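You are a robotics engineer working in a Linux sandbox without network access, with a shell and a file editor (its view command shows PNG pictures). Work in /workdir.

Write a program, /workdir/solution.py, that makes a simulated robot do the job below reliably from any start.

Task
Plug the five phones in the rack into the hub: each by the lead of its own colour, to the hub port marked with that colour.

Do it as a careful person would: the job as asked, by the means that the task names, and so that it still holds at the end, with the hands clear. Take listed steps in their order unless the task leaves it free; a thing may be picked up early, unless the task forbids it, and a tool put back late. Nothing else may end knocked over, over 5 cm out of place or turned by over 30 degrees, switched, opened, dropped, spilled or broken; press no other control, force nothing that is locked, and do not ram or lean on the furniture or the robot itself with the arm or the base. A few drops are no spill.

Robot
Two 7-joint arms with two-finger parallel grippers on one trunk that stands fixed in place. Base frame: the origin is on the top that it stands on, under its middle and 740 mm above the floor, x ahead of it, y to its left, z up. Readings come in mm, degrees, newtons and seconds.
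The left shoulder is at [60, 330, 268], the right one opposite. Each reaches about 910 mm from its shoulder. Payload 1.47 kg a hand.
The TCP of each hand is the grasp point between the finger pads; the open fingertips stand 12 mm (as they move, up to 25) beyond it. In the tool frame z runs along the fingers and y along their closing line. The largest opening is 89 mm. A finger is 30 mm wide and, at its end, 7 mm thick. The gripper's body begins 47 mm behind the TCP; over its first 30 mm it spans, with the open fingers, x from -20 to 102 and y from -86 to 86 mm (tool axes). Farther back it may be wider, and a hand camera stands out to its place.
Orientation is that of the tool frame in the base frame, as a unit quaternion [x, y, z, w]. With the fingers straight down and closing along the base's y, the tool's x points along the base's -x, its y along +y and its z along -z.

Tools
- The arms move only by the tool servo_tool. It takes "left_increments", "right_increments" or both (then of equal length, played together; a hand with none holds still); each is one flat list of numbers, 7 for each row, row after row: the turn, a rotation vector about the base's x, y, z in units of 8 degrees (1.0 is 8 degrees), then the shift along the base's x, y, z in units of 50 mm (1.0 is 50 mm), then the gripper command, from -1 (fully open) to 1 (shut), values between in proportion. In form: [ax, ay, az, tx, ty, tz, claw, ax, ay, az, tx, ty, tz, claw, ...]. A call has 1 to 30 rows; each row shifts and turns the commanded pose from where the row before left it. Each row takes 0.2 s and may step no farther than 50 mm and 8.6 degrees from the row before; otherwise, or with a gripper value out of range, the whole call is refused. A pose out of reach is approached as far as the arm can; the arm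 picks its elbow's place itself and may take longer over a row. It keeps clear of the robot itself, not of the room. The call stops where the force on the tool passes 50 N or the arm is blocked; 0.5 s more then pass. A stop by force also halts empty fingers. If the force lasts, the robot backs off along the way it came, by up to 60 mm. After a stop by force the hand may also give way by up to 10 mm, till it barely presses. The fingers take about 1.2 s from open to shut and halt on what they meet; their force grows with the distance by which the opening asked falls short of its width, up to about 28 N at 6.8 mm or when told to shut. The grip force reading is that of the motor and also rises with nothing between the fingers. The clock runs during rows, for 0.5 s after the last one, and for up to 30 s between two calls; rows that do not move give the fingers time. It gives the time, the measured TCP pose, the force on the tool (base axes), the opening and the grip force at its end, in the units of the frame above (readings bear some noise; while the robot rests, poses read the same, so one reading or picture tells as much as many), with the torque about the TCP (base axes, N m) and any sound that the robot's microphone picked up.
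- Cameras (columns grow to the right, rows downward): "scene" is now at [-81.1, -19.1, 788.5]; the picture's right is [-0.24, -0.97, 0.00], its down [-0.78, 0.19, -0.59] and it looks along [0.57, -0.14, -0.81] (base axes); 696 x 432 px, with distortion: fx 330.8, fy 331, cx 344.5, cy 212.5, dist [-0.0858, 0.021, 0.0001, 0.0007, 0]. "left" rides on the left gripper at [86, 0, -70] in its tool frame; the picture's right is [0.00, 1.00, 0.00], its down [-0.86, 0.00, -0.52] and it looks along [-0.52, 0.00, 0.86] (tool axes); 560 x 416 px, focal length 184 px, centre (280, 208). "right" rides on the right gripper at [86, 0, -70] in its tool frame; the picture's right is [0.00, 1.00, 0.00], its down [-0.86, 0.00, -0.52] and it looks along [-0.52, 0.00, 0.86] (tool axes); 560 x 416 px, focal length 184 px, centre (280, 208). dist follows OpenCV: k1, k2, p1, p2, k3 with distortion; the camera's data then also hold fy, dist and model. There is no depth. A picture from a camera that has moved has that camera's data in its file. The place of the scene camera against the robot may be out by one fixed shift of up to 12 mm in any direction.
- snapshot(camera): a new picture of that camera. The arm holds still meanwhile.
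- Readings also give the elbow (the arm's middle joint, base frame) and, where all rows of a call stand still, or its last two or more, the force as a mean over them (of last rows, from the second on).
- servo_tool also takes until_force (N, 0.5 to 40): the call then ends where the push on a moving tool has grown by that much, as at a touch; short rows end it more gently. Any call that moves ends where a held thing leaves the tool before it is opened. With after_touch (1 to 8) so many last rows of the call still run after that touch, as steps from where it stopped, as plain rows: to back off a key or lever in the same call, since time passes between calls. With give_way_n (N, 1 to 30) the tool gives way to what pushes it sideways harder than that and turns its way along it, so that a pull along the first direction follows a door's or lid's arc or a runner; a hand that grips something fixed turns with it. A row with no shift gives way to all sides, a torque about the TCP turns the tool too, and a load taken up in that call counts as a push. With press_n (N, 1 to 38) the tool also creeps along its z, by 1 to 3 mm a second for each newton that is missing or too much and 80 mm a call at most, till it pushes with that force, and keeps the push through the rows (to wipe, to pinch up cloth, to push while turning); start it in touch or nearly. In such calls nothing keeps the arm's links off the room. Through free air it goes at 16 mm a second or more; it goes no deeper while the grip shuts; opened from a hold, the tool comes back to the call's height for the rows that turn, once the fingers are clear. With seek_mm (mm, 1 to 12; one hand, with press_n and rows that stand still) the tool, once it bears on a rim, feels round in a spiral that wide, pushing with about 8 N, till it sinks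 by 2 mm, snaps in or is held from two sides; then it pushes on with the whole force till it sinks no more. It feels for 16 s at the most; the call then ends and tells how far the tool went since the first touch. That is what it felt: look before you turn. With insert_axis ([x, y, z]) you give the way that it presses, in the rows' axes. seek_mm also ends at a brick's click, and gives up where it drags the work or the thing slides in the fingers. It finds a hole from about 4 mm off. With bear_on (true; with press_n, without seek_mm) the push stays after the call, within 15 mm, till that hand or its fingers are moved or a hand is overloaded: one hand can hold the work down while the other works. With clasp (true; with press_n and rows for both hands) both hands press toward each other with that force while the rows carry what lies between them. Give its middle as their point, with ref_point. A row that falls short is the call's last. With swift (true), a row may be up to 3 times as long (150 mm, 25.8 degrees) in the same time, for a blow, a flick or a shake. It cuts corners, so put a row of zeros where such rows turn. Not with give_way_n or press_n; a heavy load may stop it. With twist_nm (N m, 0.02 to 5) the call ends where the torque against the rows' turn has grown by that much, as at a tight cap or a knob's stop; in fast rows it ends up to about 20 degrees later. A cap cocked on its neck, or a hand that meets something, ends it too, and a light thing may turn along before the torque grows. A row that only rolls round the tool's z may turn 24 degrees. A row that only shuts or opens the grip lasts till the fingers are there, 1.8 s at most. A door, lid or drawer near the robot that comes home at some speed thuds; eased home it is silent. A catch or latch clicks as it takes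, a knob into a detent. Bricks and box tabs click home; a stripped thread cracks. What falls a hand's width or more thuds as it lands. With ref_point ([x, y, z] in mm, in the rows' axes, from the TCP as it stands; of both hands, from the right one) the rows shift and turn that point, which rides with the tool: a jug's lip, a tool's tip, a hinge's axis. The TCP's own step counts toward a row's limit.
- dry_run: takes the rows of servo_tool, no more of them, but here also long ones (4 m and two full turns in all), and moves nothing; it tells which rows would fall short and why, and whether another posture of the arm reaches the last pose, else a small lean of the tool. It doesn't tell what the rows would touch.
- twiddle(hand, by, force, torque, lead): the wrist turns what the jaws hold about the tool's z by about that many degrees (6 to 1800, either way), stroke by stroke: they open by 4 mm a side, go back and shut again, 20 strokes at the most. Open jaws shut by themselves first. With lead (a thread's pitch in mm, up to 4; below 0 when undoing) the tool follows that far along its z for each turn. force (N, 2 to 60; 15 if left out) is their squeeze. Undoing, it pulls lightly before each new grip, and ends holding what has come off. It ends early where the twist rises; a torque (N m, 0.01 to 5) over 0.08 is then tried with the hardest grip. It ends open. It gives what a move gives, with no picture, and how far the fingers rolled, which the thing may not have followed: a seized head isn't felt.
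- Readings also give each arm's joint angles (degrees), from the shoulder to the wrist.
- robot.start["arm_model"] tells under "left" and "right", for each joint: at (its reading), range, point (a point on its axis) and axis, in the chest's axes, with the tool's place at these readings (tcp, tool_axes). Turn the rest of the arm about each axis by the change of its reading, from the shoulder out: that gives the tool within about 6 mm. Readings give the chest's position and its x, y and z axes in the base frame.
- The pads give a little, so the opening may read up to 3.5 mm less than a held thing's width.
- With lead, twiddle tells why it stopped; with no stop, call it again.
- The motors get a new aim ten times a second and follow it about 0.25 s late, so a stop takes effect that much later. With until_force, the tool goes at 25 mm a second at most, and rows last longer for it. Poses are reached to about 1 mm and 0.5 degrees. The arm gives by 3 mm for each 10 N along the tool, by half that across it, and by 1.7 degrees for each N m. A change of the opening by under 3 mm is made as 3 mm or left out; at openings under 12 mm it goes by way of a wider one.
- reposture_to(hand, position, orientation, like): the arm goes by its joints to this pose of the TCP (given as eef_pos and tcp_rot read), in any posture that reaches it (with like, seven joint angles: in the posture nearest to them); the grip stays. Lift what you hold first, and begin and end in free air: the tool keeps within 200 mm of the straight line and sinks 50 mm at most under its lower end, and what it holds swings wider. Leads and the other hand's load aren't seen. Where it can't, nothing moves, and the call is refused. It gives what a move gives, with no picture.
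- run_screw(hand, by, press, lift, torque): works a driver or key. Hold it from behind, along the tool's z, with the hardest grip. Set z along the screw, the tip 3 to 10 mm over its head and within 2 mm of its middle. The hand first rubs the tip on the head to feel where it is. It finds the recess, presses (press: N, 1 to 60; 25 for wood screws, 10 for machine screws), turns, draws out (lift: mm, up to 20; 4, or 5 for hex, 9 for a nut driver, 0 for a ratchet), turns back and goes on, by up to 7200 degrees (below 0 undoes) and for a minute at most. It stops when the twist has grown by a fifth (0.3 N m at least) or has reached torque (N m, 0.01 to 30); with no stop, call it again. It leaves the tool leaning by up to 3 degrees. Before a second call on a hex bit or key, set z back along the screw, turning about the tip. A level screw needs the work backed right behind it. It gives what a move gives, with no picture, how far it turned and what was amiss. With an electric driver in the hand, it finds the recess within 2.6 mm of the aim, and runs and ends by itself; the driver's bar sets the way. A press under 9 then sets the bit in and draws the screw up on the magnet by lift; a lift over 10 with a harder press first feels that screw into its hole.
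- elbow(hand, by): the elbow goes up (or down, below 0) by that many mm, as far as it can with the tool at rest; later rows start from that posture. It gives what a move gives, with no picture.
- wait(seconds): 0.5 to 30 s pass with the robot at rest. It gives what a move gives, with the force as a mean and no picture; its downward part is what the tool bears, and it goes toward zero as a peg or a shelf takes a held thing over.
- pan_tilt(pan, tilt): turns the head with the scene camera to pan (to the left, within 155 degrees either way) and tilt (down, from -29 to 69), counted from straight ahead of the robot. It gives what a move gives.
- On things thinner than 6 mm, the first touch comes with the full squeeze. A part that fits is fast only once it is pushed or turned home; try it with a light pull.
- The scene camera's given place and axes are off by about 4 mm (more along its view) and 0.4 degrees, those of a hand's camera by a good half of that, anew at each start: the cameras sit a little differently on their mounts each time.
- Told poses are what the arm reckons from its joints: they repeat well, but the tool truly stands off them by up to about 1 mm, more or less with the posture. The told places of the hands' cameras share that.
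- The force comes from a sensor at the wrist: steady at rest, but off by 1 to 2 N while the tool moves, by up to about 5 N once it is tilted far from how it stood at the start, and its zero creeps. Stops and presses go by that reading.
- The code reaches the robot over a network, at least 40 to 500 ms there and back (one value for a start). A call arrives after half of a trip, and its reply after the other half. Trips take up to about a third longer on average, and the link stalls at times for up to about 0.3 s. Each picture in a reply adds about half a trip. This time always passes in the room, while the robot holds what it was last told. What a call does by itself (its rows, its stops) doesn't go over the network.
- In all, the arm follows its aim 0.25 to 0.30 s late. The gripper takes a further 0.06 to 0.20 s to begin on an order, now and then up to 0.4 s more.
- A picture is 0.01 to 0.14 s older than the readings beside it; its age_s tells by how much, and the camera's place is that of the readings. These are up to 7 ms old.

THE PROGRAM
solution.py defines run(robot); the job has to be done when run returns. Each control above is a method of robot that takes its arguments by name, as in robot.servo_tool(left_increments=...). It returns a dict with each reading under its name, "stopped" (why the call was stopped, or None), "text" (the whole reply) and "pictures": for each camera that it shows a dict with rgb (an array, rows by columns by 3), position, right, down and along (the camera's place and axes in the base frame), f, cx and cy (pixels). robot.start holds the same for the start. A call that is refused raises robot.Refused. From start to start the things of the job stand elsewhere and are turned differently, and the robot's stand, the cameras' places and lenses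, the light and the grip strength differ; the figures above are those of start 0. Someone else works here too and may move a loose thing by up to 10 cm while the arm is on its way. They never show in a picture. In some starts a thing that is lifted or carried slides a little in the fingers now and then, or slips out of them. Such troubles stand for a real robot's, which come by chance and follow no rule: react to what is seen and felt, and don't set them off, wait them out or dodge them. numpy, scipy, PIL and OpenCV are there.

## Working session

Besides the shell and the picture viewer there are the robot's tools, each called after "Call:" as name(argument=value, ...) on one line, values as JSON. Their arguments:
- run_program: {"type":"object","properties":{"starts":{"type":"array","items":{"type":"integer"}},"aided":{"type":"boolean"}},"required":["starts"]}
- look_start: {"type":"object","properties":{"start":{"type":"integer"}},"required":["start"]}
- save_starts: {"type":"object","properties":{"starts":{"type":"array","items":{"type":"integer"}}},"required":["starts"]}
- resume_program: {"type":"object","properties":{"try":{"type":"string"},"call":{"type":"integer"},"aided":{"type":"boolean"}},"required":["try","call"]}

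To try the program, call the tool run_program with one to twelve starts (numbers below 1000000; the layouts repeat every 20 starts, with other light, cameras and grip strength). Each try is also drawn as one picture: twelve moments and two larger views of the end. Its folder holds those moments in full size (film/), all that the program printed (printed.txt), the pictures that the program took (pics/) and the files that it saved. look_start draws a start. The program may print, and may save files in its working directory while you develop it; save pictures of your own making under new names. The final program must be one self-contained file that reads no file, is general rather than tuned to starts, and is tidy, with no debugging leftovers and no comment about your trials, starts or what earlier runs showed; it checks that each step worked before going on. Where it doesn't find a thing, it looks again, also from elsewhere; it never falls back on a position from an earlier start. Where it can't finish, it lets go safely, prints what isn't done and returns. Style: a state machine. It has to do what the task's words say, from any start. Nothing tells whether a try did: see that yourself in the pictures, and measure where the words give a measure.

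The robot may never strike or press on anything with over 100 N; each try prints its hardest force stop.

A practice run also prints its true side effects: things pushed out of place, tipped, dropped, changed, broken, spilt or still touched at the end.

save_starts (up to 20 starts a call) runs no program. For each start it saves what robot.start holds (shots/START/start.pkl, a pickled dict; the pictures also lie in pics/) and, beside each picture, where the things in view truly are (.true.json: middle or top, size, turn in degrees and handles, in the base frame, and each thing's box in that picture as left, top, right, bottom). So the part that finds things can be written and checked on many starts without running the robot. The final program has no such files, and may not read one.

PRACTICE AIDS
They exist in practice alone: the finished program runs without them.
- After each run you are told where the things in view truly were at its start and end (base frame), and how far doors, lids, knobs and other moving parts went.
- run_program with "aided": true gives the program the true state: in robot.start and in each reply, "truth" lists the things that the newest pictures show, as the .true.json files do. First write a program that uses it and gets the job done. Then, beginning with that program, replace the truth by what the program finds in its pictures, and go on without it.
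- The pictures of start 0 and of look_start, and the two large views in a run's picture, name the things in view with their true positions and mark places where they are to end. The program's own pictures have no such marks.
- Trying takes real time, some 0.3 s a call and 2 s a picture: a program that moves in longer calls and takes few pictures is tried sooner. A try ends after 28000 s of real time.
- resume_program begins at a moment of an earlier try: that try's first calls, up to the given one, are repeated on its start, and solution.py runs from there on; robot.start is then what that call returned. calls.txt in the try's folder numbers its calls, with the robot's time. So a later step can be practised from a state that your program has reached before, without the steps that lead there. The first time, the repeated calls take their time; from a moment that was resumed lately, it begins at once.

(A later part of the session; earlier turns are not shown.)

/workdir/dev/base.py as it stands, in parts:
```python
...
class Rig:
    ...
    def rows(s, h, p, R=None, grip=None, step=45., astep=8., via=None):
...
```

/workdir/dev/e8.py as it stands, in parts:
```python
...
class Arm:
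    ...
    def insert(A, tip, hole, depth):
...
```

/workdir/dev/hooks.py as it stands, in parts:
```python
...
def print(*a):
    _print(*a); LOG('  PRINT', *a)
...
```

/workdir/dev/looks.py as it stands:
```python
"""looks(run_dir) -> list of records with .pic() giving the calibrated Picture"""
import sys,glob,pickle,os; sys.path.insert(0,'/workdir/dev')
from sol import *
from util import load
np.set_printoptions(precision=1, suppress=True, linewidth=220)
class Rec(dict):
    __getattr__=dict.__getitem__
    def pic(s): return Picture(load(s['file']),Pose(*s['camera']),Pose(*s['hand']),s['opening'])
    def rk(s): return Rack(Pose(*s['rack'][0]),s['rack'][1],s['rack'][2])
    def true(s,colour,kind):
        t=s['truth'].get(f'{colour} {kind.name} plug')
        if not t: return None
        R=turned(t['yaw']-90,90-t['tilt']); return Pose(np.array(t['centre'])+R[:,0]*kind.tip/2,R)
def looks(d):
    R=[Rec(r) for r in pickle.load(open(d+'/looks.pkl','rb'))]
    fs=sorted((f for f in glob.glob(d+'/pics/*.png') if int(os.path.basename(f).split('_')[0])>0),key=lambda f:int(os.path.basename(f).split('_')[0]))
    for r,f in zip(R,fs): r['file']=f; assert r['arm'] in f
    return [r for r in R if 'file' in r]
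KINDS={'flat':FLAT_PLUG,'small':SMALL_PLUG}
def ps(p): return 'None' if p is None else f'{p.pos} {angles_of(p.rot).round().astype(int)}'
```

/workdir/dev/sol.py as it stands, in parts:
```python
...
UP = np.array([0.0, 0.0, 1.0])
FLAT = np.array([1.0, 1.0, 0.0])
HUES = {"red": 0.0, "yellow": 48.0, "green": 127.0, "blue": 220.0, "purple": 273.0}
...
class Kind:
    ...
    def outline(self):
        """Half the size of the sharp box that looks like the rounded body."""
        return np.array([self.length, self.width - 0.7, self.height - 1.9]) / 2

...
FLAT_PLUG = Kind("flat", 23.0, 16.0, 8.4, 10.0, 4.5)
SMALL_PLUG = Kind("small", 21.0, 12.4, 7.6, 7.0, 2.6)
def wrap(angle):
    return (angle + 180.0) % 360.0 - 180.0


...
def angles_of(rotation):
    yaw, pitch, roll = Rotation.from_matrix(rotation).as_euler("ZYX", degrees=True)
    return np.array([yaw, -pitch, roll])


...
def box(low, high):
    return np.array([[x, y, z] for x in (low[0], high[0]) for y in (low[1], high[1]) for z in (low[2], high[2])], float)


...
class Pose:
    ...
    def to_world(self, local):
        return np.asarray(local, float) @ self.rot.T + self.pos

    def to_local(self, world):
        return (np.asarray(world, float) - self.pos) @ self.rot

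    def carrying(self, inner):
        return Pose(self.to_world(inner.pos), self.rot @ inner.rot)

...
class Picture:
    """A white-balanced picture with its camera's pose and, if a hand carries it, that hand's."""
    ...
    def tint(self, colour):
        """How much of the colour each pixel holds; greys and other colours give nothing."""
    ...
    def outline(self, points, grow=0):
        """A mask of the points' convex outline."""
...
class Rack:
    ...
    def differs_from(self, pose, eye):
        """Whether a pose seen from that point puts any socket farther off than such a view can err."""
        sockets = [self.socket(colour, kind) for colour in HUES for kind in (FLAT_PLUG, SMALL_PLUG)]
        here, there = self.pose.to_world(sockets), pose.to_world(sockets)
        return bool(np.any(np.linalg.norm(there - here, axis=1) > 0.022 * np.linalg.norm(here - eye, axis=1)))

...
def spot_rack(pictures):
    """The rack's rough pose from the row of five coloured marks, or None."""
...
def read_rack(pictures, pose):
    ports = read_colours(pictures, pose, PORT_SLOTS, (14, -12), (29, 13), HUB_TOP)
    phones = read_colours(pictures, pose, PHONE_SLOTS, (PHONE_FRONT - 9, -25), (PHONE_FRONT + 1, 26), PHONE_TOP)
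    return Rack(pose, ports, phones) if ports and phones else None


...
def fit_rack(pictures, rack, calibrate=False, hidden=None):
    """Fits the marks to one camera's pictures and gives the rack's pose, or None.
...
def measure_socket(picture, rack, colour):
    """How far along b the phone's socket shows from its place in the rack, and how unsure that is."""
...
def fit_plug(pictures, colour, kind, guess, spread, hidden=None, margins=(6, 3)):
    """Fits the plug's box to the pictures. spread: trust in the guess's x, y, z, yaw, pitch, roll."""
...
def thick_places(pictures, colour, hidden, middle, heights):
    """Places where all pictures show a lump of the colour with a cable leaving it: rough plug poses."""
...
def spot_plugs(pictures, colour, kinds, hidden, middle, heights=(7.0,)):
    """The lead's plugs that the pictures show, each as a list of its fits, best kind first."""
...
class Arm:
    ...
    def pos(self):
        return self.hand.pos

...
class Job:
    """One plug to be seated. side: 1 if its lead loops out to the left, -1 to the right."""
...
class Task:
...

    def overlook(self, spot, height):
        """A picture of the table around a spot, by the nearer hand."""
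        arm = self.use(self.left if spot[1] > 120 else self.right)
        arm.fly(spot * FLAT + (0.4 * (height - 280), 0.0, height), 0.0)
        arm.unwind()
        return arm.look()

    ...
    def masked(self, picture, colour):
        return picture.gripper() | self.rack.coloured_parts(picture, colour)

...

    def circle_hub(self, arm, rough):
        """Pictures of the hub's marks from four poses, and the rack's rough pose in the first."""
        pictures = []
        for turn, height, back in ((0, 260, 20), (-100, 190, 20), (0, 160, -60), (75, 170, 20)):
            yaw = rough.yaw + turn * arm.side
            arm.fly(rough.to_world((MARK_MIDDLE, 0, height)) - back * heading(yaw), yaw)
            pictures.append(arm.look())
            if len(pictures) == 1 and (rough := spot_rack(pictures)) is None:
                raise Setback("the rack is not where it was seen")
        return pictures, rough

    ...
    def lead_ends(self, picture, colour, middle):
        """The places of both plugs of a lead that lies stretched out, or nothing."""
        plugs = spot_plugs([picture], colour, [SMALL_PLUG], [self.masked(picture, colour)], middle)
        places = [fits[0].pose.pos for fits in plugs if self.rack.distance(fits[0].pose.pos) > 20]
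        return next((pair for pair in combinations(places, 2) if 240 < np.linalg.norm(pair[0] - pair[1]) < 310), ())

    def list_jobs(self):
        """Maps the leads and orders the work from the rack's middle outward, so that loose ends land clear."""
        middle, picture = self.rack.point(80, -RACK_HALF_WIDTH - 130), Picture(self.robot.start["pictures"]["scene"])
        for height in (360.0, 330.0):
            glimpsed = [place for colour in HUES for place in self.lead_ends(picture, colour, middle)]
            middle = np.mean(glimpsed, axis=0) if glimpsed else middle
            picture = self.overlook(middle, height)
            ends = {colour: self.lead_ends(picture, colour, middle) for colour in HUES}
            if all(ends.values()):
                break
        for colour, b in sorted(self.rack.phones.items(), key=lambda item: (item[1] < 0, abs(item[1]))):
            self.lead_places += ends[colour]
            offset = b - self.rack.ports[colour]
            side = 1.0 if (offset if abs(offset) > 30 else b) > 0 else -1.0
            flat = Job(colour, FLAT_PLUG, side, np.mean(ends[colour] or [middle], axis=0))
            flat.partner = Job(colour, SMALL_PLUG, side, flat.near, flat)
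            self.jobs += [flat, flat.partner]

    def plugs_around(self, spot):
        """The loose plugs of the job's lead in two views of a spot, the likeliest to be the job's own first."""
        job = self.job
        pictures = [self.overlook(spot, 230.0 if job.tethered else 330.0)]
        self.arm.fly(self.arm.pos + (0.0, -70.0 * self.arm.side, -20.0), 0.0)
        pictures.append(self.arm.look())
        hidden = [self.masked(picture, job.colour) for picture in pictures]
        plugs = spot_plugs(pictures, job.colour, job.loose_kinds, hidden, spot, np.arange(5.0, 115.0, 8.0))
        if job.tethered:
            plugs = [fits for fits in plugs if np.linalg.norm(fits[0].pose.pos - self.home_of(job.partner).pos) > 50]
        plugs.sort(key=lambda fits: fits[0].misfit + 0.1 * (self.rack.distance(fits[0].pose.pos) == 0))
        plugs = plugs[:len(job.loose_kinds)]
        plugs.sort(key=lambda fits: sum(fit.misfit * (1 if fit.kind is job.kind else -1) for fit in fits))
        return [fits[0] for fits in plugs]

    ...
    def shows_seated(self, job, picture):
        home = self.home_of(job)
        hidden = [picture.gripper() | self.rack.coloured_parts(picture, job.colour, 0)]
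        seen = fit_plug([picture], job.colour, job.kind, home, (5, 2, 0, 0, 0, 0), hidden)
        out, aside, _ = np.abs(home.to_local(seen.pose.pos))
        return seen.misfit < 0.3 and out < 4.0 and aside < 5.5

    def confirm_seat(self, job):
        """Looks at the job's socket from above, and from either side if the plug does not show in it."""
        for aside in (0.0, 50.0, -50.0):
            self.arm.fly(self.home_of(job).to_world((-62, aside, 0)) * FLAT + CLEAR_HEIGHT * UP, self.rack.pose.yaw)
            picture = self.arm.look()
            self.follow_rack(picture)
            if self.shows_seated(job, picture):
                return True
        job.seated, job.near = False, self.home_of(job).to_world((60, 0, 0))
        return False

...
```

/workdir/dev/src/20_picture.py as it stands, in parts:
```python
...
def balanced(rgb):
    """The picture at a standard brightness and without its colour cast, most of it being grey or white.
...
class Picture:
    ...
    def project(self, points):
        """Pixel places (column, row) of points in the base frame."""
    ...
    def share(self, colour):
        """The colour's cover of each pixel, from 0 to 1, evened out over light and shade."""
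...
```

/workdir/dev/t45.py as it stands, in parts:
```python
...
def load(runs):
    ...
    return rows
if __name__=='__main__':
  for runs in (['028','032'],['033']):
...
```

```bash
cd /workdir; cat > dev/t53.py <<'E'
import os; os.environ['OMP_NUM_THREADS']='1'; os.environ['OPENBLAS_NUM_THREADS']='1'
import sys,pickle,glob; sys.path.insert(0,'dev')
import sol, looks as LK
from looks import *
cv2.setNumThreads(1)
new=sol.balanced
def old(rgb):
    rgb=np.asarray(rgb,np.float32); light=rgb.mean(2)
    plain=(np.ptp(rgb,axis=2)<0.3*light)&(rgb.max(2)<250); bright=plain&(light>=np.percentile(light[plain],55))
    return rgb*(200.0/np.median(rgb[bright],axis=0)).astype(np.float32)
GAIN=dict(blue=(.63,1.05,1.42),orange=(1.4,1.05,.65),green=(.8,1.3,.8),magenta=(1.25,.8,1.25),glare=(1.45,1.45,1.45),dark=(.45,.45,.45),blur=(1,1,1))
rng=np.random.default_rng(0)
def pic(r,v):
    d=load(r['file'])
    if v in GAIN:
        x=d['rgb'].astype(np.float32)+14; x=x*np.array(GAIN[v])-14
        if v=='blur': x=cv2.GaussianBlur(x,(0,0),1.0)
        x=np.clip(x+rng.normal(0,2.5,x.shape),0,255).astype(np.uint8)
        d['rgb']=cv2.imdecode(cv2.imencode('.jpg',x[...,::-1],[cv2.IMWRITE_JPEG_QUALITY,88])[1],1)[...,::-1].copy()
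    return Picture(d,Pose(*r['camera']),Pose(*r['hand']),r['opening'])
class T(Task):
    def __init__(s): pass
def replay(d,v,base):
    sol.balanced=old if v=='old' else new
    L=looks(d); out={}; t=T(); i=0
    while i<len(L):
        r=L[i]; w=r['where'][0]
        if r['rack']: t.rack=r.rk()
        if r['job']: c,k=r['job'][0],KINDS[r['job'][1]]
        if w=='circle_hub':
            P=[pic(x,v) for x in L[i:i+4]]; rough=spot_rack(P[:1]); rk=rough and read_rack(P,rough); p=rk and fit_rack(P,rk,calibrate=True)
            out[i]=('cal',p and np.r_[p.pos[:2],p.yaw,P[0].camera.pos],rk and (rk.ports,rk.phones)); i+=4; continue
        if w=='overlook' and 'list_jobs' in r['where']:
            p=pic(r,v); out[i]=('ends',sum(bool(t.lead_ends(p,c,r['hand'][0]*FLAT)) for c in HUES))
        if w=='overlook' and 'plugs_around' in r['where']:
            P=[pic(x,v) for x in L[i:i+2]]; H=[t.masked(p,c) for p in P]
            pl=spot_plugs(P,c,[k] if k is SMALL_PLUG else [FLAT_PLUG,SMALL_PLUG],H,r['hand'][0]*FLAT,np.arange(5.,115.,8.))
            nxt=L[i+4]['hand'][0] if i+4<len(L) else r['hand'][0]
            pl.sort(key=lambda f:np.linalg.norm(f[0].pose.pos-nxt+45*UP))
            out[i]=('find',pl[0][0].pose if pl else None,pl[0][0].kind.name if pl else None); i+=2; continue
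        if w=='measure' and all(x['where'][0]=='measure' for x in L[i:i+3]):
            g=(base or out).get(i-2)
            if g and g[1] is not None:
                pose=g[1]; P=[];H=[]; worst=0
                for n,x in enumerate(L[i:i+3]):
                    P.append(pic(x,v)); H.append(t.masked(P[-1],c))
                    f=min((fit_plug(P,c,kk,pose,(10,10,10,30,30,30) if n else (10,10,3,30,10,10),H) for kk in ([k] if k is SMALL_PLUG else [FLAT_PLUG,SMALL_PLUG])),key=lambda f:f.misfit)
                    pose=f.pose; worst=max(worst,f.misfit)
                out[i]=('meas',pose,f.kind.name,worst,c)
            i+=3; continue
        if w=='aim' and k is SMALL_PLUG: out[i]=('sock',measure_socket(pic(r,v),t.rack,c),c)
        if w=='aim' and k is FLAT_PLUG:
            p=pic(r,v); m=p.outline(p.hand.carrying(Pose(*r['held'][1])).to_world(box((-25,-9,-6),(40,9,6))),2); q=fit_rack([p],t.rack,hidden=m)
            out[i]=('foll',q is not None, q is not None and t.rack.differs_from(q,p.camera.pos))
        if w=='confirm_seat' and 'release' in r['where']: out[i]=('seat',t.shows_seated(Job(c,k,1,None),pic(r,v)),c,k.name)
        i+=1
    return out
if __name__=='__main__':
    V=sys.argv[1].split(',')
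    for d in sys.argv[2:]:
        f='tmp/rp_%s_%s.pkl'; n=os.path.basename(d); base=None
        for v in V:
            if v!='old': base=pickle.load(open(f%(n,'old'),'rb'))
            pickle.dump(replay(d,v,base),open(f%(n,v),'wb')); print(n,v,flush=True)
E
cat > dev/t54.py <<'E'
import sys,pickle,glob; sys.path.insert(0,'dev')
from looks import *
np.set_printoptions(precision=2,suppress=True,linewidth=220)
for v in sys.argv[1].split(','):
    S={k:[] for k in 'cal ends find meas sock foll seat'.split()}; bad=[]
    for f in sorted(glob.glob(f'tmp/rp_*_{v}.pkl')):
        A=pickle.load(open(f.replace(v+'.pkl','old.pkl'),'rb')); B=pickle.load(open(f,'rb')); n=f.split('_')[2][5:]
        for i,a in A.items():
            b=B.get(i); k=a[0]
            if b is None: bad.append((n,i,k,'missing')); continue
            if k=='cal':
                if b[1] is None or a[2]!=b[2]: bad.append((n,i,k))
                else: S[k].append(b[1]-a[1])
            if k=='ends': S[k].append([a[1],b[1]])
            if k=='find' and a[1] is not None:
                if b[1] is None or np.linalg.norm(a[1].pos-b[1].pos)>8: bad.append((n,i,k))
                else: S[k].append(b[1].pos-a[1].pos)
            if k=='meas':
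                if a[2]!=b[2] or b[3]>0.25: bad.append((n,i,k,a[2],b[2],round(b[3],2),b[4]))
                else: S[k].append(np.r_[a[1].to_local(b[1].pos),wrap(angles_of(b[1].rot)-angles_of(a[1].rot)),a[3],b[3]])
            if k=='sock': S[k].append([b[1][0]-a[1][0],a[1][1],b[1][1]])
            if k=='foll' and (not b[1] or b[2]): bad.append((n,i,k,a[1:],b[1:]))
            if k=='seat' and a[1] and not b[1]: bad.append((n,i,k,*b[2:]))
    print('==',v)
    for k,x in S.items():
        if x: x=np.array(x,float); print('  ',k,len(x),'rms',np.sqrt((x**2).mean(0)),'max',np.abs(x).max(0)) if k!='ends' else print('   ends',x.sum(0))
    print('   bad',bad)
E
R=($(ls -d runs/036*)); (time python dev/t53.py old,new ${R[@]:0:6}) 2>&1 | tail -4 & python dev/t53.py old,new ${R[@]:6:6} | tail -1; wait; python dev/t54.py new
```

```text
real	4m32.742s
user	4m25.627s
sys	0m0.838s
036_start154 new
== new
   cal 24 rms [0.   0.   0.01 0.02 0.01 0.02] max [0.   0.01 0.02 0.05 0.04 0.05]
   ends [60. 60.]
   find 120 rms [0.06 0.06 0.12] max [0.22 0.42 0.34]
   meas 120 rms [0.02 0.01 0.04 0.02 0.13 0.12 0.06 0.06] max [0.08 0.03 0.13 0.09 0.6  0.74 0.09 0.09]
   sock 60 rms [0.05 0.75 0.75] max [0.25 1.1  1.1 ]
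   bad []
```

```bash
cd /workdir; sed -n '/def confirm_seat/,/return False/p' dev/src/70_task.py >/dev/null; python - <<'E'
import sys; sys.path.insert(0,'dev')
from looks import *
from collections import Counter
L=looks('runs/036_start132'); print(Counter(tuple(r['where'][:2]) for r in L))
E
sed -i "s/if w=='confirm_seat' and 'release' in r\['where'\]/if 'release' in r['where'][:2]/" dev/t53.py
V=old,new,blue,orange,green,magenta,glare,dark,blur; (python dev/t53.py $V runs/036_start132 runs/036_start137 > tmp/a.log 2>&1 & python dev/t53.py $V runs/036_start140 runs/036_start143 > tmp/b.log 2>&1; wait); python dev/t54.py new,blue,orange,green,magenta,glare,dark,blur
```

```text
Counter({('measure', 'inspect'): 30, ('overlook', 'plugs_around'): 10, ('plugs_around', 'find'): 10, ('aim', 'run'): 10, ('confirm_seat', 'release'): 10, ('circle_hub', 'calibrate'): 8, ('review', 'run'): 3, ('overlook', 'list_jobs'): 1})
== new
   cal 24 rms [0.   0.   0.01 0.02 0.01 0.02] max [0.   0.01 0.02 0.05 0.04 0.05]
   ends [60. 60.]
   find 120 rms [0.06 0.06 0.12] max [0.22 0.42 0.34]
   meas 120 rms [0.02 0.01 0.04 0.02 0.13 0.12 0.06 0.06] max [0.08 0.03 0.13 0.09 0.6  0.74 0.09 0.09]
   sock 60 rms [0.05 0.75 0.75] max [0.25 1.1  1.1 ]
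   bad []
== blue
   cal 8 rms [0.06 0.08 0.09 0.27 0.24 0.26] max [0.11 0.21 0.2  0.44 0.38 0.45]
   ends [20. 16.]
   find 37 rms [1.51 1.   1.77] max [5.61 2.29 4.98]
   meas 40 rms [0.21 0.18 0.69 0.52 1.57 9.32 0.06 0.13] max [ 0.67  0.51  1.61  1.55  3.85 38.89  0.09  0.2 ]
   sock 20 rms [0.27 0.73 0.92] max [1.  1.1 1.1]
   bad [('132', 37, 'find'), ('137', 37, 'find'), ('143', 9, 'find')]
== orange
   cal 8 rms [0.1  0.12 0.19 0.52 0.44 0.29] max [0.17 0.21 0.32 0.67 0.62 0.5 ]
   ends [20. 15.]
   find 38 rms [1.79 1.1  2.59] max [4.89 2.8  7.06]
   meas 40 rms [0.26 0.27 0.61 0.69 1.97 8.88 0.06 0.14] max [ 0.63  0.75  1.57  2.13  5.1  23.24  0.09  0.21]
   sock 20 rms [0.33 0.73 1.11] max [1.02 1.1  2.  ]
   bad [('137', 14, 'foll', (True, False), (True, True)), ('137', 37, 'find'), ('143', 9, 'find'), ('143', 42, 'foll', (True, False), (True, True))]
== green
   cal 8 rms [0.06 0.1  0.16 0.38 0.56 0.23] max [0.08 0.19 0.25 0.51 0.78 0.37]
   ends [20. 16.]
   find 36 rms [0.84 0.83 1.67] max [2.59 2.5  4.6 ]
   meas 40 rms [ 0.33  0.23  0.65  0.56  1.94 11.    0.06  0.13] max [ 1.02  0.89  2.08  2.1   5.58 45.13  0.09  0.23]
   sock 20 rms [0.27 0.73 1.03] max [0.68 1.1  2.  ]
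   bad [('132', 37, 'find'), ('137', 37, 'find'), ('140', 37, 'find'), ('143', 37, 'find')]
== magenta
   cal 8 rms [0.05 0.05 0.04 0.26 0.14 0.18] max [0.09 0.11 0.09 0.35 0.19 0.33]
   ends [20. 16.]
   find 37 rms [1.25 0.57 1.49] max [4.35 1.83 4.23]
   meas 39 rms [0.2  0.2  0.26 0.45 1.21 5.47 0.06 0.11] max [ 0.67  0.91  0.9   1.86  3.52 17.05  0.08  0.19]
   sock 20 rms [0.18 0.73 1.01] max [0.35 1.1  2.  ]
   bad [('132', 9, 'find'), ('132', 16, 'find'), ('132', 18, 'meas', 'small', 'small', 0.28, 'green'), ('140', 9, 'find')]
== glare
   cal 8 rms [0.06 0.1  0.12 0.23 0.28 0.22] max [0.13 0.16 0.18 0.46 0.54 0.42]
   ends [20. 19.]
   find 40 rms [1.39 0.6  1.87] max [4.85 1.35 5.88]
   meas 40 rms [0.17 0.15 0.39 0.31 1.18 6.79 0.06 0.1 ] max [ 0.45  0.54  1.1   0.88  3.22 23.33  0.09  0.12]
   sock 20 rms [0.14 0.73 0.86] max [0.25 1.1  1.1 ]
   bad []
== dark
   cal 8 rms [0.05 0.07 0.11 0.27 0.31 0.36] max [0.09 0.16 0.24 0.43 0.49 0.62]
   ends [20. 19.]
   find 38 rms [1.06 0.58 2.61] max [2.75 1.54 6.79]
   meas 40 rms [0.23 0.12 0.31 0.45 1.6  5.89 0.06 0.12] max [ 0.7   0.42  1.21  1.58  5.33 25.8   0.09  0.15]
   sock 20 rms [0.24 0.73 1.14] max [0.5 1.1 2. ]
   bad [('132', 37, 'find'), ('143', 9, 'find')]
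== blur
   cal 8 rms [0.04 0.04 0.06 0.23 0.33 0.31] max [0.08 0.07 0.11 0.44 0.71 0.53]
   ends [20. 19.]
   find 40 rms [1.55 0.55 2.55] max [4.5  1.38 6.28]
   meas 40 rms [0.16 0.05 0.24 0.26 0.99 3.09 0.06 0.1 ] max [ 0.37  0.14  0.59  0.85  2.41 17.96  0.09  0.14]
   sock 20 rms [0.18 0.73 0.94] max [0.36 1.1  1.1 ]
   bad []
```

```bash
cd /workdir; cat > dev/t55.py <<'E'
import sys; sys.path.insert(0,'dev')
from t53 import *
t=T(); rows=[]
for n,i,v in [(132,37,'blue'),(137,37,'green'),(143,9,'dark'),(132,9,'magenta'),(132,16,'magenta'),(143,9,'orange')]:
    L=looks(f'runs/036_start{n}'); r=L[i]; t.rack=r.rk(); c,k=r['job'][0],KINDS[r['job'][1]]
    base=pickle.load(open(f'tmp/rp_036_start{n}_old.pkl','rb'))[i][1]
    row=[]
    for vv in ('new',v):
        P=[pic(x,vv) for x in L[i:i+2]]; H=[t.masked(p,c) for p in P]
        G=thick_places(P,c,H,r['hand'][0]*FLAT,np.arange(5.,115.,8.))
        print(n,i,vv,c,k.name,'base',base.pos,[(g.pos,[round(fit_plug(P,c,kk,g,(8,8,3,30,10,5),H,(4,2)).misfit,2) for kk in (FLAT_PLUG,SMALL_PLUG)]) for g in G])
        for p in P:
            u=p.project(base.pos).astype(int); cr=lambda a:cv2.resize(a[max(u[1]-25,0):u[1]+25,max(u[0]-25,0):u[0]+25].astype(np.uint8),(200,200),interpolation=cv2.INTER_NEAREST)
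            row+=[cr(np.clip(balanced(p.data['rgb'])[...,::-1],0,255)),cr(np.dstack([p.share(c)*255]*3))]
    rows.append(np.hstack(row))
cv2.imwrite('tmp/b.png',np.vstack(rows))
E
python dev/t55.py
```

```text
132 37 new purple flat base [ 292.6 -298.9   11.5] [(array([ 295.5, -299.5,   13. ]), [0.05, 0.1]), (array([ 569.5, -299.5,   13. ]), [0.1, 0.06])]
132 37 blue purple flat base [ 292.6 -298.9   11.5] [(array([ 295.5, -299.5,   13. ]), [0.26, 0.2]), (array([ 569.5, -299.5,   13. ]), [0.21, 0.23])]
137 37 new purple flat base [ 344.9 -360.1   10.8] [(array([ 347.8, -360.7,   13. ]), [0.06, 0.1]), (array([ 621.8, -346.7,   13. ]), [0.15, 0.05])]
137 37 green purple flat base [ 344.9 -360.1   10.8] [(array([ 353.8, -358.7,   21. ]), [0.34, 0.32]), (array([ 621.8, -346.7,   13. ]), [0.27, 0.24])]
143 9 new green flat base [ 359.6 -433.6    5.4] [(array([ 359.9, -434. ,    5. ]), [0.06, 0.09]), (array([ 639.9, -432. ,   13. ]), [0.16, 0.06])]
143 9 dark green flat base [ 359.6 -433.6    5.4] [(array([ 365.9, -432. ,   13. ]), [0.16, 0.21]), (array([ 639.9, -434. ,    5. ]), [0.14, 0.12])]
132 9 new green flat base [ 294.2 -375.3   12.6] [(array([ 295.2, -375.2,   13. ]), [0.05, 0.09]), (array([ 571.2, -377.2,   13. ]), [0.16, 0.05])]
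132 9 magenta green flat base [ 294.2 -375.3   12.6] [(array([ 295.2, -375.2,   13. ]), [0.29, 0.29]), (array([ 571.2, -377.2,   13. ]), [0.22, 0.22])]
132 16 new green small base [590.6  39.3   2.9] [(array([590.5,  40.9,   5. ]), [0.09, 0.05]), (array([418.5, 196.9,  85. ]), [0.07, 0.12])]
132 16 magenta green small base [590.6  39.3   2.9] [(array([590.5,  40.9,   5. ]), [0.24, 0.24]), (array([408.5, 202.9,  77. ]), [0.14, 0.2])]
143 9 new green flat base [ 359.6 -433.6    5.4] [(array([ 359.9, -434. ,    5. ]), [0.06, 0.09]), (array([ 639.9, -432. ,   13. ]), [0.16, 0.06])]
143 9 orange green flat base [ 359.6 -433.6    5.4] [(array([ 365.9, -432. ,   13. ]), [0.18, 0.18]), (array([ 641.9, -432. ,   13. ]), [0.15, 0.14])]
```

View /workdir/tmp/b.png

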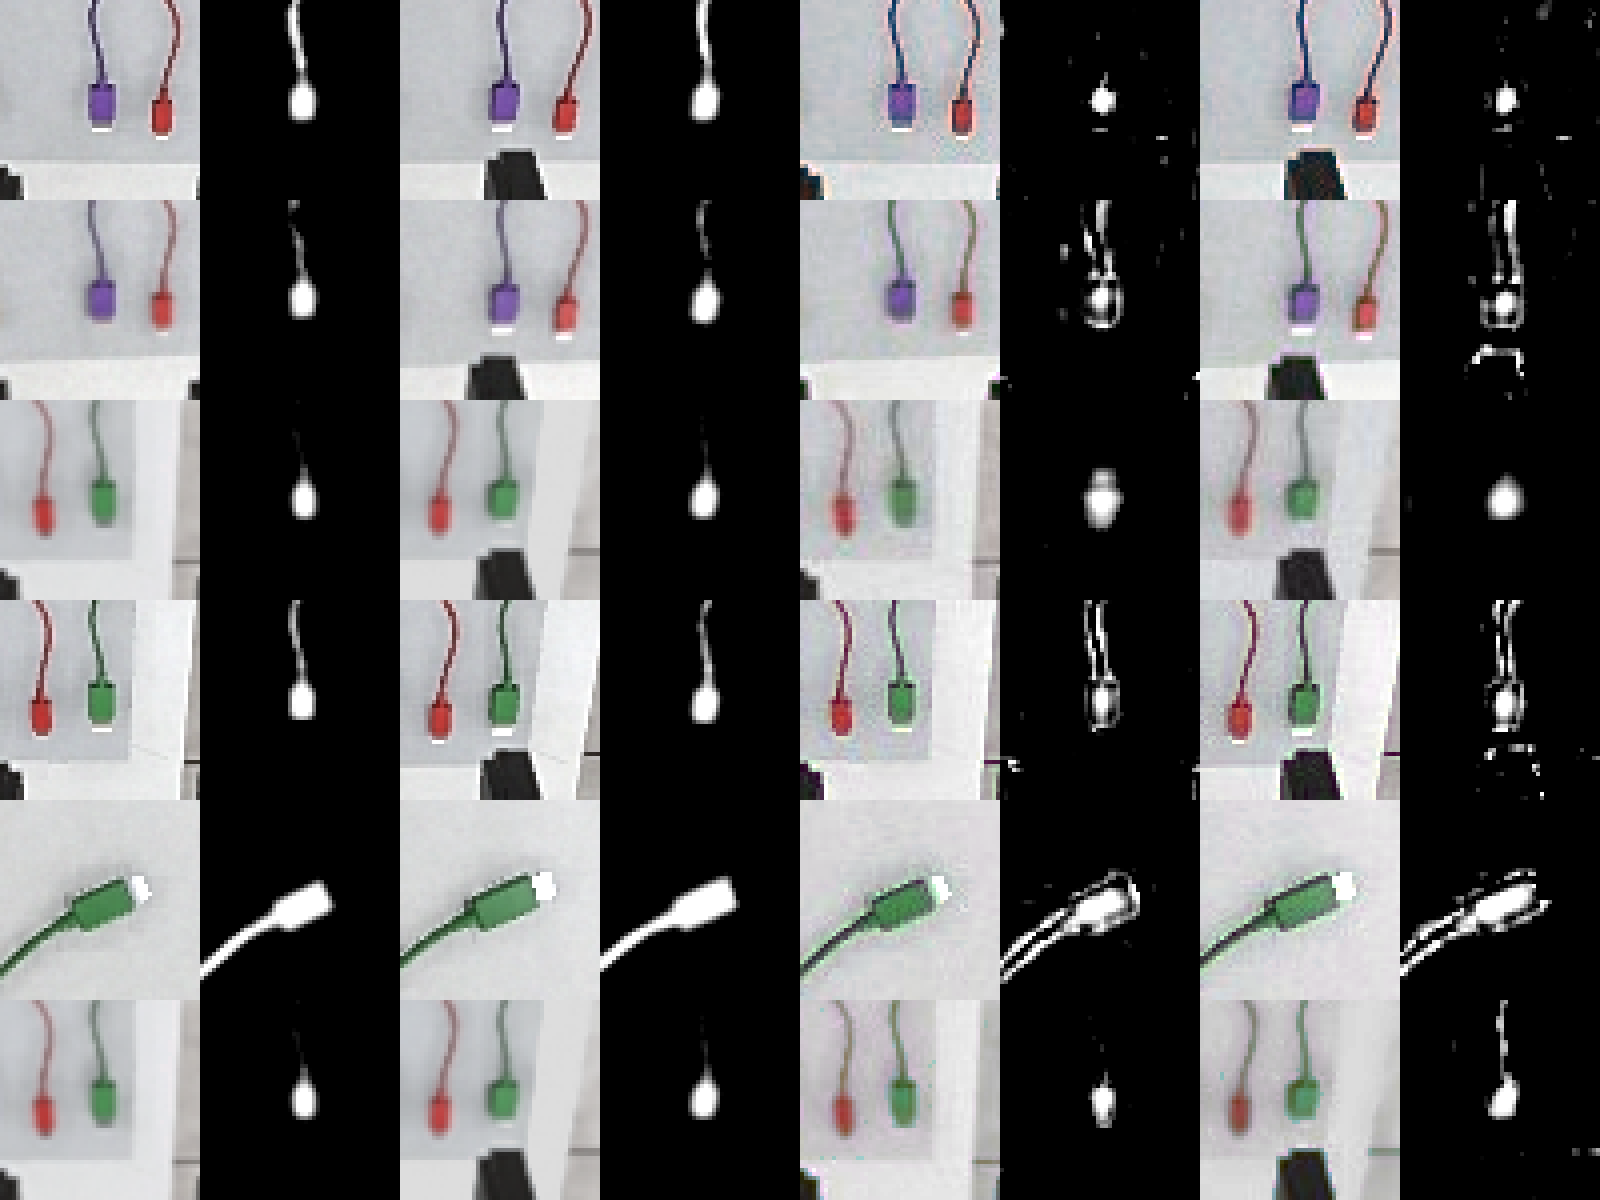

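```bash
cd /workdir; cat > dev/t56.py <<'E'
import sys; sys.path.insert(0,'dev')
from sol import *
from util import load
rows=[]
for f,(x,y) in [('runs/039_start301/pics/014_left.png',(455,90)),('runs/039_start301/pics/000_left.png',(110,105)),('runs/039_start301/pics/014_left.png',(170,100))]:
    d=load(f); b=np.clip(balanced(d['rgb']),0,255); p=Picture(d)
    sh=np.zeros_like(b)
    for c,col in zip(HUES,[(255,0,0),(255,255,0),(0,255,0),(0,100,255),(200,0,255)]): sh+=p.tint(c)[...,None]/80*col
    cr=lambda a:cv2.resize(np.clip(a[y:y+70,x:x+105,::-1],0,255).astype(np.uint8),None,fx=6,fy=6,interpolation=cv2.INTER_NEAREST)
    rows.append(np.hstack([cr(d['rgb']),cr(b),cr(sh)]))
cv2.imwrite('tmp/b.png',np.vstack(rows))
E
python dev/t56.py
```

```text
(no output)
```

View /workdir/tmp/b.png

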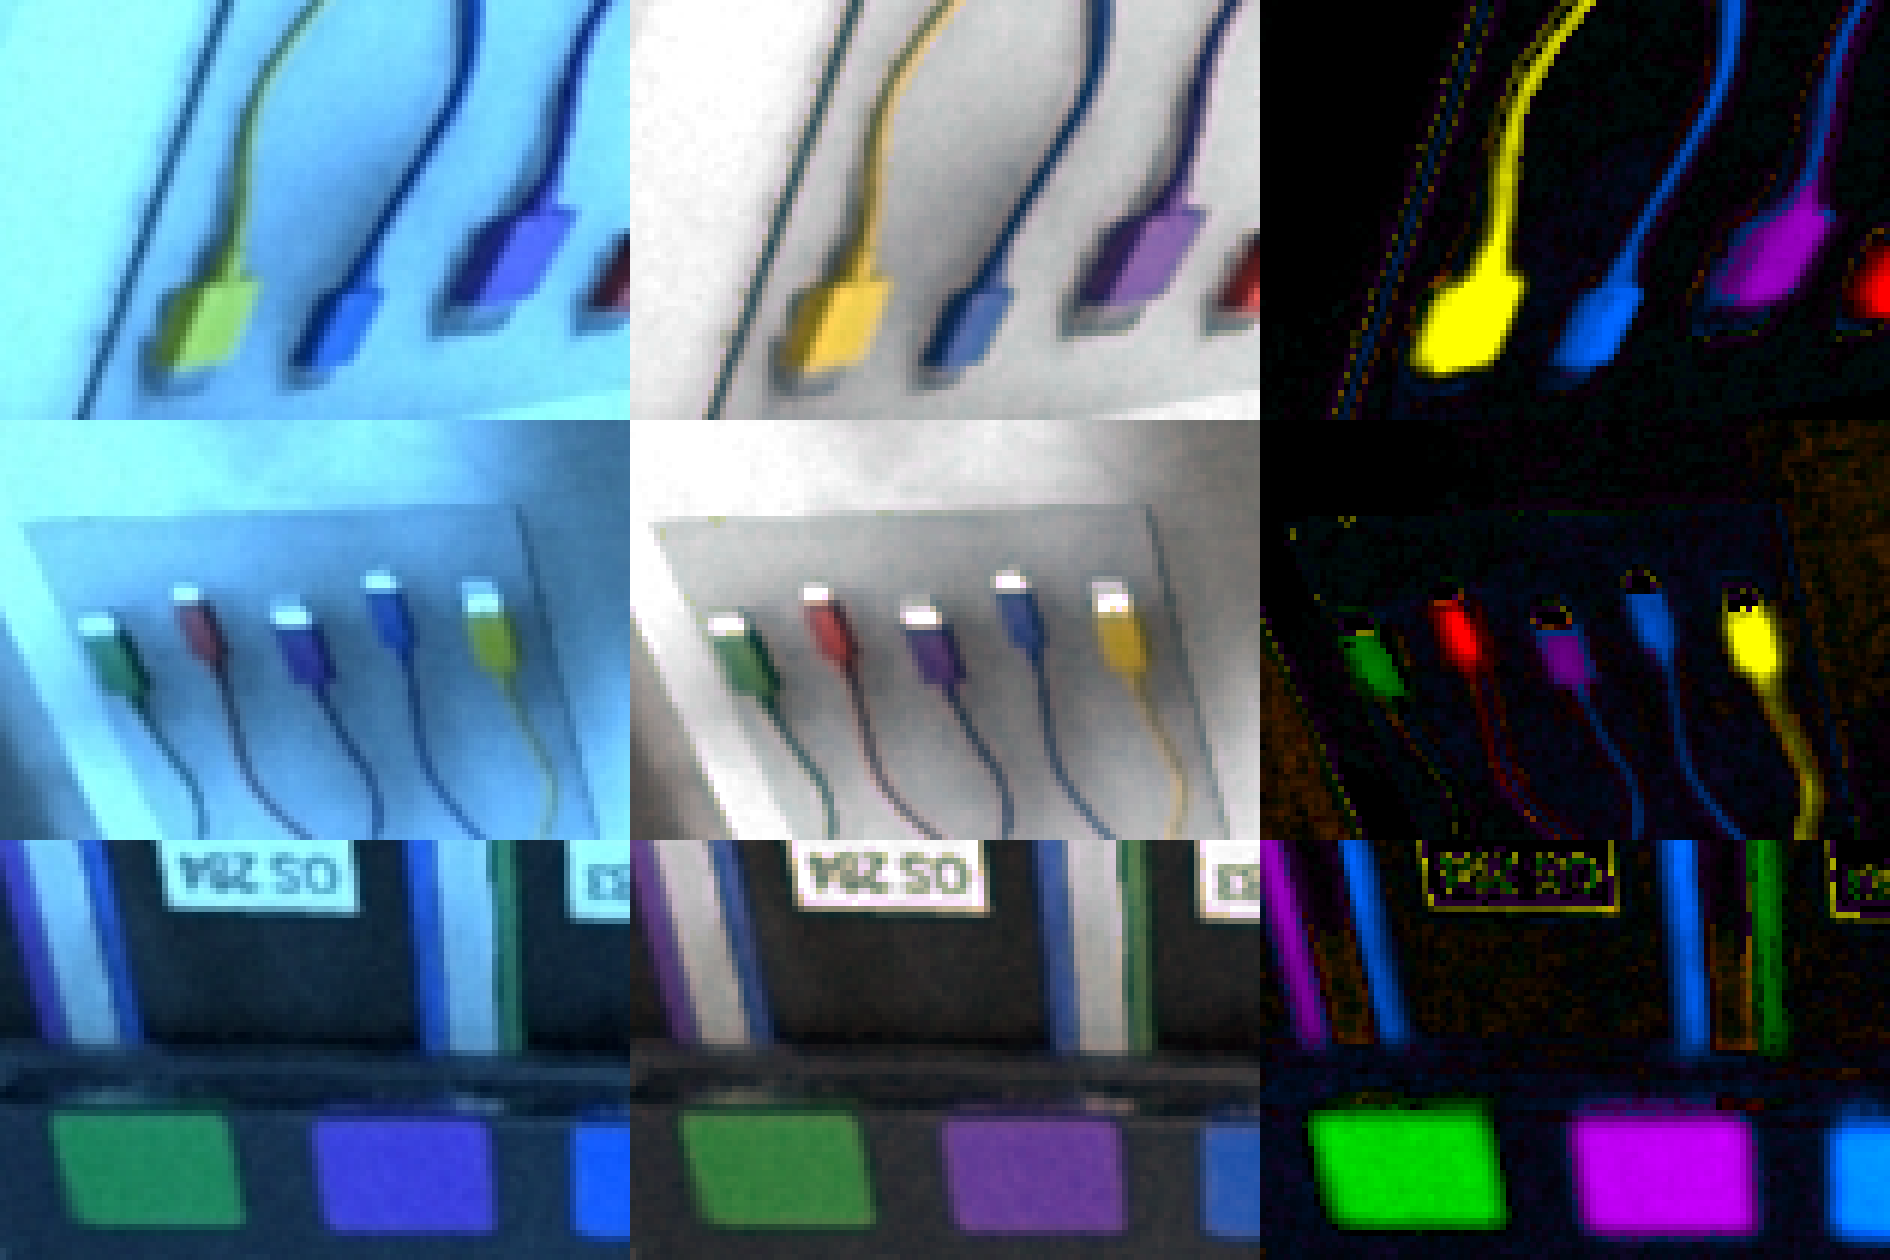

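Call:
save_starts(starts=[2000,2001,2002,2003,2004,2005,2006,2007,2008,2009,2010,2011,2012,2013,2014,2015,2016,2017,2018,2019])

```text
shots/2000: start.pkl, pics/000_scene.true.json, pics/000_right.true.json, pics/000_left.true.json
shots/2001: start.pkl, pics/000_scene.true.json, pics/000_right.true.json, pics/000_left.true.json
shots/2002: start.pkl, pics/000_scene.true.json, pics/000_right.true.json, pics/000_left.true.json
shots/2003: start.pkl, pics/000_scene.true.json, pics/000_right.true.json, pics/000_left.true.json
shots/2004: start.pkl, pics/000_scene.true.json, pics/000_right.true.json, pics/000_left.true.json
shots/2005: start.pkl, pics/000_scene.true.json, pics/000_right.true.json, pics/000_left.true.json
shots/2006: start.pkl, pics/000_scene.true.json, pics/000_right.true.json, pics/000_left.true.json
shots/2007: start.pkl, pics/000_scene.true.json, pics/000_right.true.json, pics/000_left.true.json
shots/2008: start.pkl, pics/000_scene.true.json, pics/000_right.true.json, pics/000_left.true.json
shots/2009: start.pkl, pics/000_scene.true.json, pics/000_right.true.json, pics/000_left.true.json
shots/2010: start.pkl, pics/000_scene.true.json, pics/000_right.true.json, pics/000_left.true.json
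shots/2011: start.pkl, pics/000_scene.true.json, pics/000_right.true.json, pics/000_left.true.json
shots/2012: start.pkl, pics/000_scene.true.json, pics/000_right.true.json, pics/000_left.true.json
shots/2013: start.pkl, pics/000_scene.true.json, pics/000_right.true.json, pics/000_left.true.json
shots/2014: start.pkl, pics/000_scene.true.json, pics/000_right.true.json, pics/000_left.true.json
shots/2015: start.pkl, pics/000_scene.true.json, pics/000_right.true.json, pics/000_left.true.json
shots/2016: start.pkl, pics/000_scene.true.json, pics/000_right.true.json, pics/000_left.true.json
shots/2017: start.pkl, pics/000_scene.true.json, pics/000_right.true.json, pics/000_left.true.json
shots/2018: start.pkl, pics/000_scene.true.json, pics/000_right.true.json, pics/000_left.true.json
shots/2019: start.pkl, pics/000_scene.true.json, pics/000_right.true.json, pics/000_left.true.json
```

```bash
df -h /workdir | tail -1
```

```text
/dev/vda        252G  4.5G   77G   6% /
```

Call:
save_starts(starts=[2020,2021,2022,2023,2024,2025,2026,2027,2028,2029,2030,2031,2032,2033,2034,2035,2036,2037,2038,2039])

```text
shots/2020: start.pkl, pics/000_scene.true.json, pics/000_right.true.json, pics/000_left.true.json
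shots/2021: start.pkl, pics/000_scene.true.json, pics/000_right.true.json, pics/000_left.true.json
shots/2022: start.pkl, pics/000_scene.true.json, pics/000_right.true.json, pics/000_left.true.json
shots/2023: start.pkl, pics/000_scene.true.json, pics/000_right.true.json, pics/000_left.true.json
shots/2024: start.pkl, pics/000_scene.true.json, pics/000_right.true.json, pics/000_left.true.json
shots/2025: start.pkl, pics/000_scene.true.json, pics/000_right.true.json, pics/000_left.true.json
shots/2026: start.pkl, pics/000_scene.true.json, pics/000_right.true.json, pics/000_left.true.json
shots/2027: start.pkl, pics/000_scene.true.json, pics/000_right.true.json, pics/000_left.true.json
shots/2028: start.pkl, pics/000_scene.true.json, pics/000_right.true.json, pics/000_left.true.json
shots/2029: start.pkl, pics/000_scene.true.json, pics/000_right.true.json, pics/000_left.true.json
shots/2030: start.pkl, pics/000_scene.true.json, pics/000_right.true.json, pics/000_left.true.json
shots/2031: start.pkl, pics/000_scene.true.json, pics/000_right.true.json, pics/000_left.true.json
shots/2032: start.pkl, pics/000_scene.true.json, pics/000_right.true.json, pics/000_left.true.json
shots/2033: start.pkl, pics/000_scene.true.json, pics/000_right.true.json, pics/000_left.true.json
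shots/2034: start.pkl, pics/000_scene.true.json, pics/000_right.true.json, pics/000_left.true.json
shots/2035: start.pkl, pics/000_scene.true.json, pics/000_right.true.json, pics/000_left.true.json
shots/2036: start.pkl, pics/000_scene.true.json, pics/000_right.true.json, pics/000_left.true.json
shots/2037: start.pkl, pics/000_scene.true.json, pics/000_right.true.json, pics/000_left.true.json
shots/2038: start.pkl, pics/000_scene.true.json, pics/000_right.true.json, pics/000_left.true.json
shots/2039: start.pkl, pics/000_scene.true.json, pics/000_right.true.json, pics/000_left.true.json
```

Call:
save_starts(starts=[2040,2041,2042,2043,2044,2045,2046,2047,2048,2049,2050,2051,2052,2053,2054,2055,2056,2057,2058,2059])

```text
shots/2040: start.pkl, pics/000_scene.true.json, pics/000_right.true.json, pics/000_left.true.json
shots/2041: start.pkl, pics/000_scene.true.json, pics/000_right.true.json, pics/000_left.true.json
shots/2042: start.pkl, pics/000_scene.true.json, pics/000_right.true.json, pics/000_left.true.json
shots/2043: start.pkl, pics/000_scene.true.json, pics/000_right.true.json, pics/000_left.true.json
shots/2044: start.pkl, pics/000_scene.true.json, pics/000_right.true.json, pics/000_left.true.json
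shots/2045: start.pkl, pics/000_scene.true.json, pics/000_right.true.json, pics/000_left.true.json
shots/2046: start.pkl, pics/000_scene.true.json, pics/000_right.true.json, pics/000_left.true.json
shots/2047: start.pkl, pics/000_scene.true.json, pics/000_right.true.json, pics/000_left.true.json
shots/2048: start.pkl, pics/000_scene.true.json, pics/000_right.true.json, pics/000_left.true.json
shots/2049: start.pkl, pics/000_scene.true.json, pics/000_right.true.json, pics/000_left.true.json
shots/2050: start.pkl, pics/000_scene.true.json, pics/000_right.true.json, pics/000_left.true.json
shots/2051: start.pkl, pics/000_scene.true.json, pics/000_right.true.json, pics/000_left.true.json
shots/2052: start.pkl, pics/000_scene.true.json, pics/000_right.true.json, pics/000_left.true.json
shots/2053: start.pkl, pics/000_scene.true.json, pics/000_right.true.json, pics/000_left.true.json
shots/2054: start.pkl, pics/000_scene.true.json, pics/000_right.true.json, pics/000_left.true.json
shots/2055: start.pkl, pics/000_scene.true.json, pics/000_right.true.json, pics/000_left.true.json
shots/2056: start.pkl, pics/000_scene.true.json, pics/000_right.true.json, pics/000_left.true.json
shots/2057: start.pkl, pics/000_scene.true.json, pics/000_right.true.json, pics/000_left.true.json
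shots/2058: start.pkl, pics/000_scene.true.json, pics/000_right.true.json, pics/000_left.true.json
shots/2059: start.pkl, pics/000_scene.true.json, pics/000_right.true.json, pics/000_left.true.json
```

Call:
save_starts(starts=[2060,2061,2062,2063,2064,2065,2066,2067,2068,2069,2070,2071,2072,2073,2074,2075,2076,2077,2078,2079])

```text
shots/2060: start.pkl, pics/000_scene.true.json, pics/000_right.true.json, pics/000_left.true.json
shots/2061: start.pkl, pics/000_scene.true.json, pics/000_right.true.json, pics/000_left.true.json
shots/2062: start.pkl, pics/000_scene.true.json, pics/000_right.true.json, pics/000_left.true.json
shots/2063: start.pkl, pics/000_scene.true.json, pics/000_right.true.json, pics/000_left.true.json
shots/2064: start.pkl, pics/000_scene.true.json, pics/000_right.true.json, pics/000_left.true.json
shots/2065: start.pkl, pics/000_scene.true.json, pics/000_right.true.json, pics/000_left.true.json
shots/2066: start.pkl, pics/000_scene.true.json, pics/000_right.true.json, pics/000_left.true.json
shots/2067: start.pkl, pics/000_scene.true.json, pics/000_right.true.json, pics/000_left.true.json
shots/2068: start.pkl, pics/000_scene.true.json, pics/000_right.true.json, pics/000_left.true.json
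shots/2069: start.pkl, pics/000_scene.true.json, pics/000_right.true.json, pics/000_left.true.json
shots/2070: start.pkl, pics/000_scene.true.json, pics/000_right.true.json, pics/000_left.true.json
shots/2071: start.pkl, pics/000_scene.true.json, pics/000_right.true.json, pics/000_left.true.json
shots/2072: start.pkl, pics/000_scene.true.json, pics/000_right.true.json, pics/000_left.true.json
shots/2073: start.pkl, pics/000_scene.true.json, pics/000_right.true.json, pics/000_left.true.json
shots/2074: start.pkl, pics/000_scene.true.json, pics/000_right.true.json, pics/000_left.true.json
shots/2075: start.pkl, pics/000_scene.true.json, pics/000_right.true.json, pics/000_left.true.json
shots/2076: start.pkl, pics/000_scene.true.json, pics/000_right.true.json, pics/000_left.true.json
shots/2077: start.pkl, pics/000_scene.true.json, pics/000_right.true.json, pics/000_left.true.json
shots/2078: start.pkl, pics/000_scene.true.json, pics/000_right.true.json, pics/000_left.true.json
shots/2079: start.pkl, pics/000_scene.true.json, pics/000_right.true.json, pics/000_left.true.json
```

Call:
save_starts(starts=[2080,2081,2082,2083,2084,2085,2086,2087,2088,2089,2090,2091,2092,2093,2094,2095,2096,2097,2098,2099])

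```text
shots/2080: start.pkl, pics/000_scene.true.json, pics/000_right.true.json, pics/000_left.true.json
shots/2081: start.pkl, pics/000_scene.true.json, pics/000_right.true.json, pics/000_left.true.json
shots/2082: start.pkl, pics/000_scene.true.json, pics/000_right.true.json, pics/000_left.true.json
shots/2083: start.pkl, pics/000_scene.true.json, pics/000_right.true.json, pics/000_left.true.json
shots/2084: start.pkl, pics/000_scene.true.json, pics/000_right.true.json, pics/000_left.true.json
shots/2085: start.pkl, pics/000_scene.true.json, pics/000_right.true.json, pics/000_left.true.json
shots/2086: start.pkl, pics/000_scene.true.json, pics/000_right.true.json, pics/000_left.true.json
shots/2087: start.pkl, pics/000_scene.true.json, pics/000_right.true.json, pics/000_left.true.json
shots/2088: start.pkl, pics/000_scene.true.json, pics/000_right.true.json, pics/000_left.true.json
shots/2089: start.pkl, pics/000_scene.true.json, pics/000_right.true.json, pics/000_left.true.json
shots/2090: start.pkl, pics/000_scene.true.json, pics/000_right.true.json, pics/000_left.true.json
shots/2091: start.pkl, pics/000_scene.true.json, pics/000_right.true.json, pics/000_left.true.json
shots/2092: start.pkl, pics/000_scene.true.json, pics/000_right.true.json, pics/000_left.true.json
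shots/2093: start.pkl, pics/000_scene.true.json, pics/000_right.true.json, pics/000_left.true.json
shots/2094: start.pkl, pics/000_scene.true.json, pics/000_right.true.json, pics/000_left.true.json
shots/2095: start.pkl, pics/000_scene.true.json, pics/000_right.true.json, pics/000_left.true.json
shots/2096: start.pkl, pics/000_scene.true.json, pics/000_right.true.json, pics/000_left.true.json
shots/2097: start.pkl, pics/000_scene.true.json, pics/000_right.true.json, pics/000_left.true.json
shots/2098: start.pkl, pics/000_scene.true.json, pics/000_right.true.json, pics/000_left.true.json
shots/2099: start.pkl, pics/000_scene.true.json, pics/000_right.true.json, pics/000_left.true.json
```

Call:
save_starts(starts=[2100,2101,2102,2103,2104,2105,2106,2107,2108,2109,2110,2111,2112,2113,2114,2115,2116,2117,2118,2119])

```text
shots/2100: start.pkl, pics/000_scene.true.json, pics/000_right.true.json, pics/000_left.true.json
shots/2101: start.pkl, pics/000_scene.true.json, pics/000_right.true.json, pics/000_left.true.json
shots/2102: start.pkl, pics/000_scene.true.json, pics/000_right.true.json, pics/000_left.true.json
shots/2103: start.pkl, pics/000_scene.true.json, pics/000_right.true.json, pics/000_left.true.json
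shots/2104: start.pkl, pics/000_scene.true.json, pics/000_right.true.json, pics/000_left.true.json
shots/2105: start.pkl, pics/000_scene.true.json, pics/000_right.true.json, pics/000_left.true.json
shots/2106: start.pkl, pics/000_scene.true.json, pics/000_right.true.json, pics/000_left.true.json
shots/2107: start.pkl, pics/000_scene.true.json, pics/000_right.true.json, pics/000_left.true.json
shots/2108: start.pkl, pics/000_scene.true.json, pics/000_right.true.json, pics/000_left.true.json
shots/2109: start.pkl, pics/000_scene.true.json, pics/000_right.true.json, pics/000_left.true.json
shots/2110: start.pkl, pics/000_scene.true.json, pics/000_right.true.json, pics/000_left.true.json
shots/2111: start.pkl, pics/000_scene.true.json, pics/000_right.true.json, pics/000_left.true.json
shots/2112: start.pkl, pics/000_scene.true.json, pics/000_right.true.json, pics/000_left.true.json
shots/2113: start.pkl, pics/000_scene.true.json, pics/000_right.true.json, pics/000_left.true.json
shots/2114: start.pkl, pics/000_scene.true.json, pics/000_right.true.json, pics/000_left.true.json
shots/2115: start.pkl, pics/000_scene.true.json, pics/000_right.true.json, pics/000_left.true.json
shots/2116: start.pkl, pics/000_scene.true.json, pics/000_right.true.json, pics/000_left.true.json
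shots/2117: start.pkl, pics/000_scene.true.json, pics/000_right.true.json, pics/000_left.true.json
shots/2118: start.pkl, pics/000_scene.true.json, pics/000_right.true.json, pics/000_left.true.json
shots/2119: start.pkl, pics/000_scene.true.json, pics/000_right.true.json, pics/000_left.true.json
```

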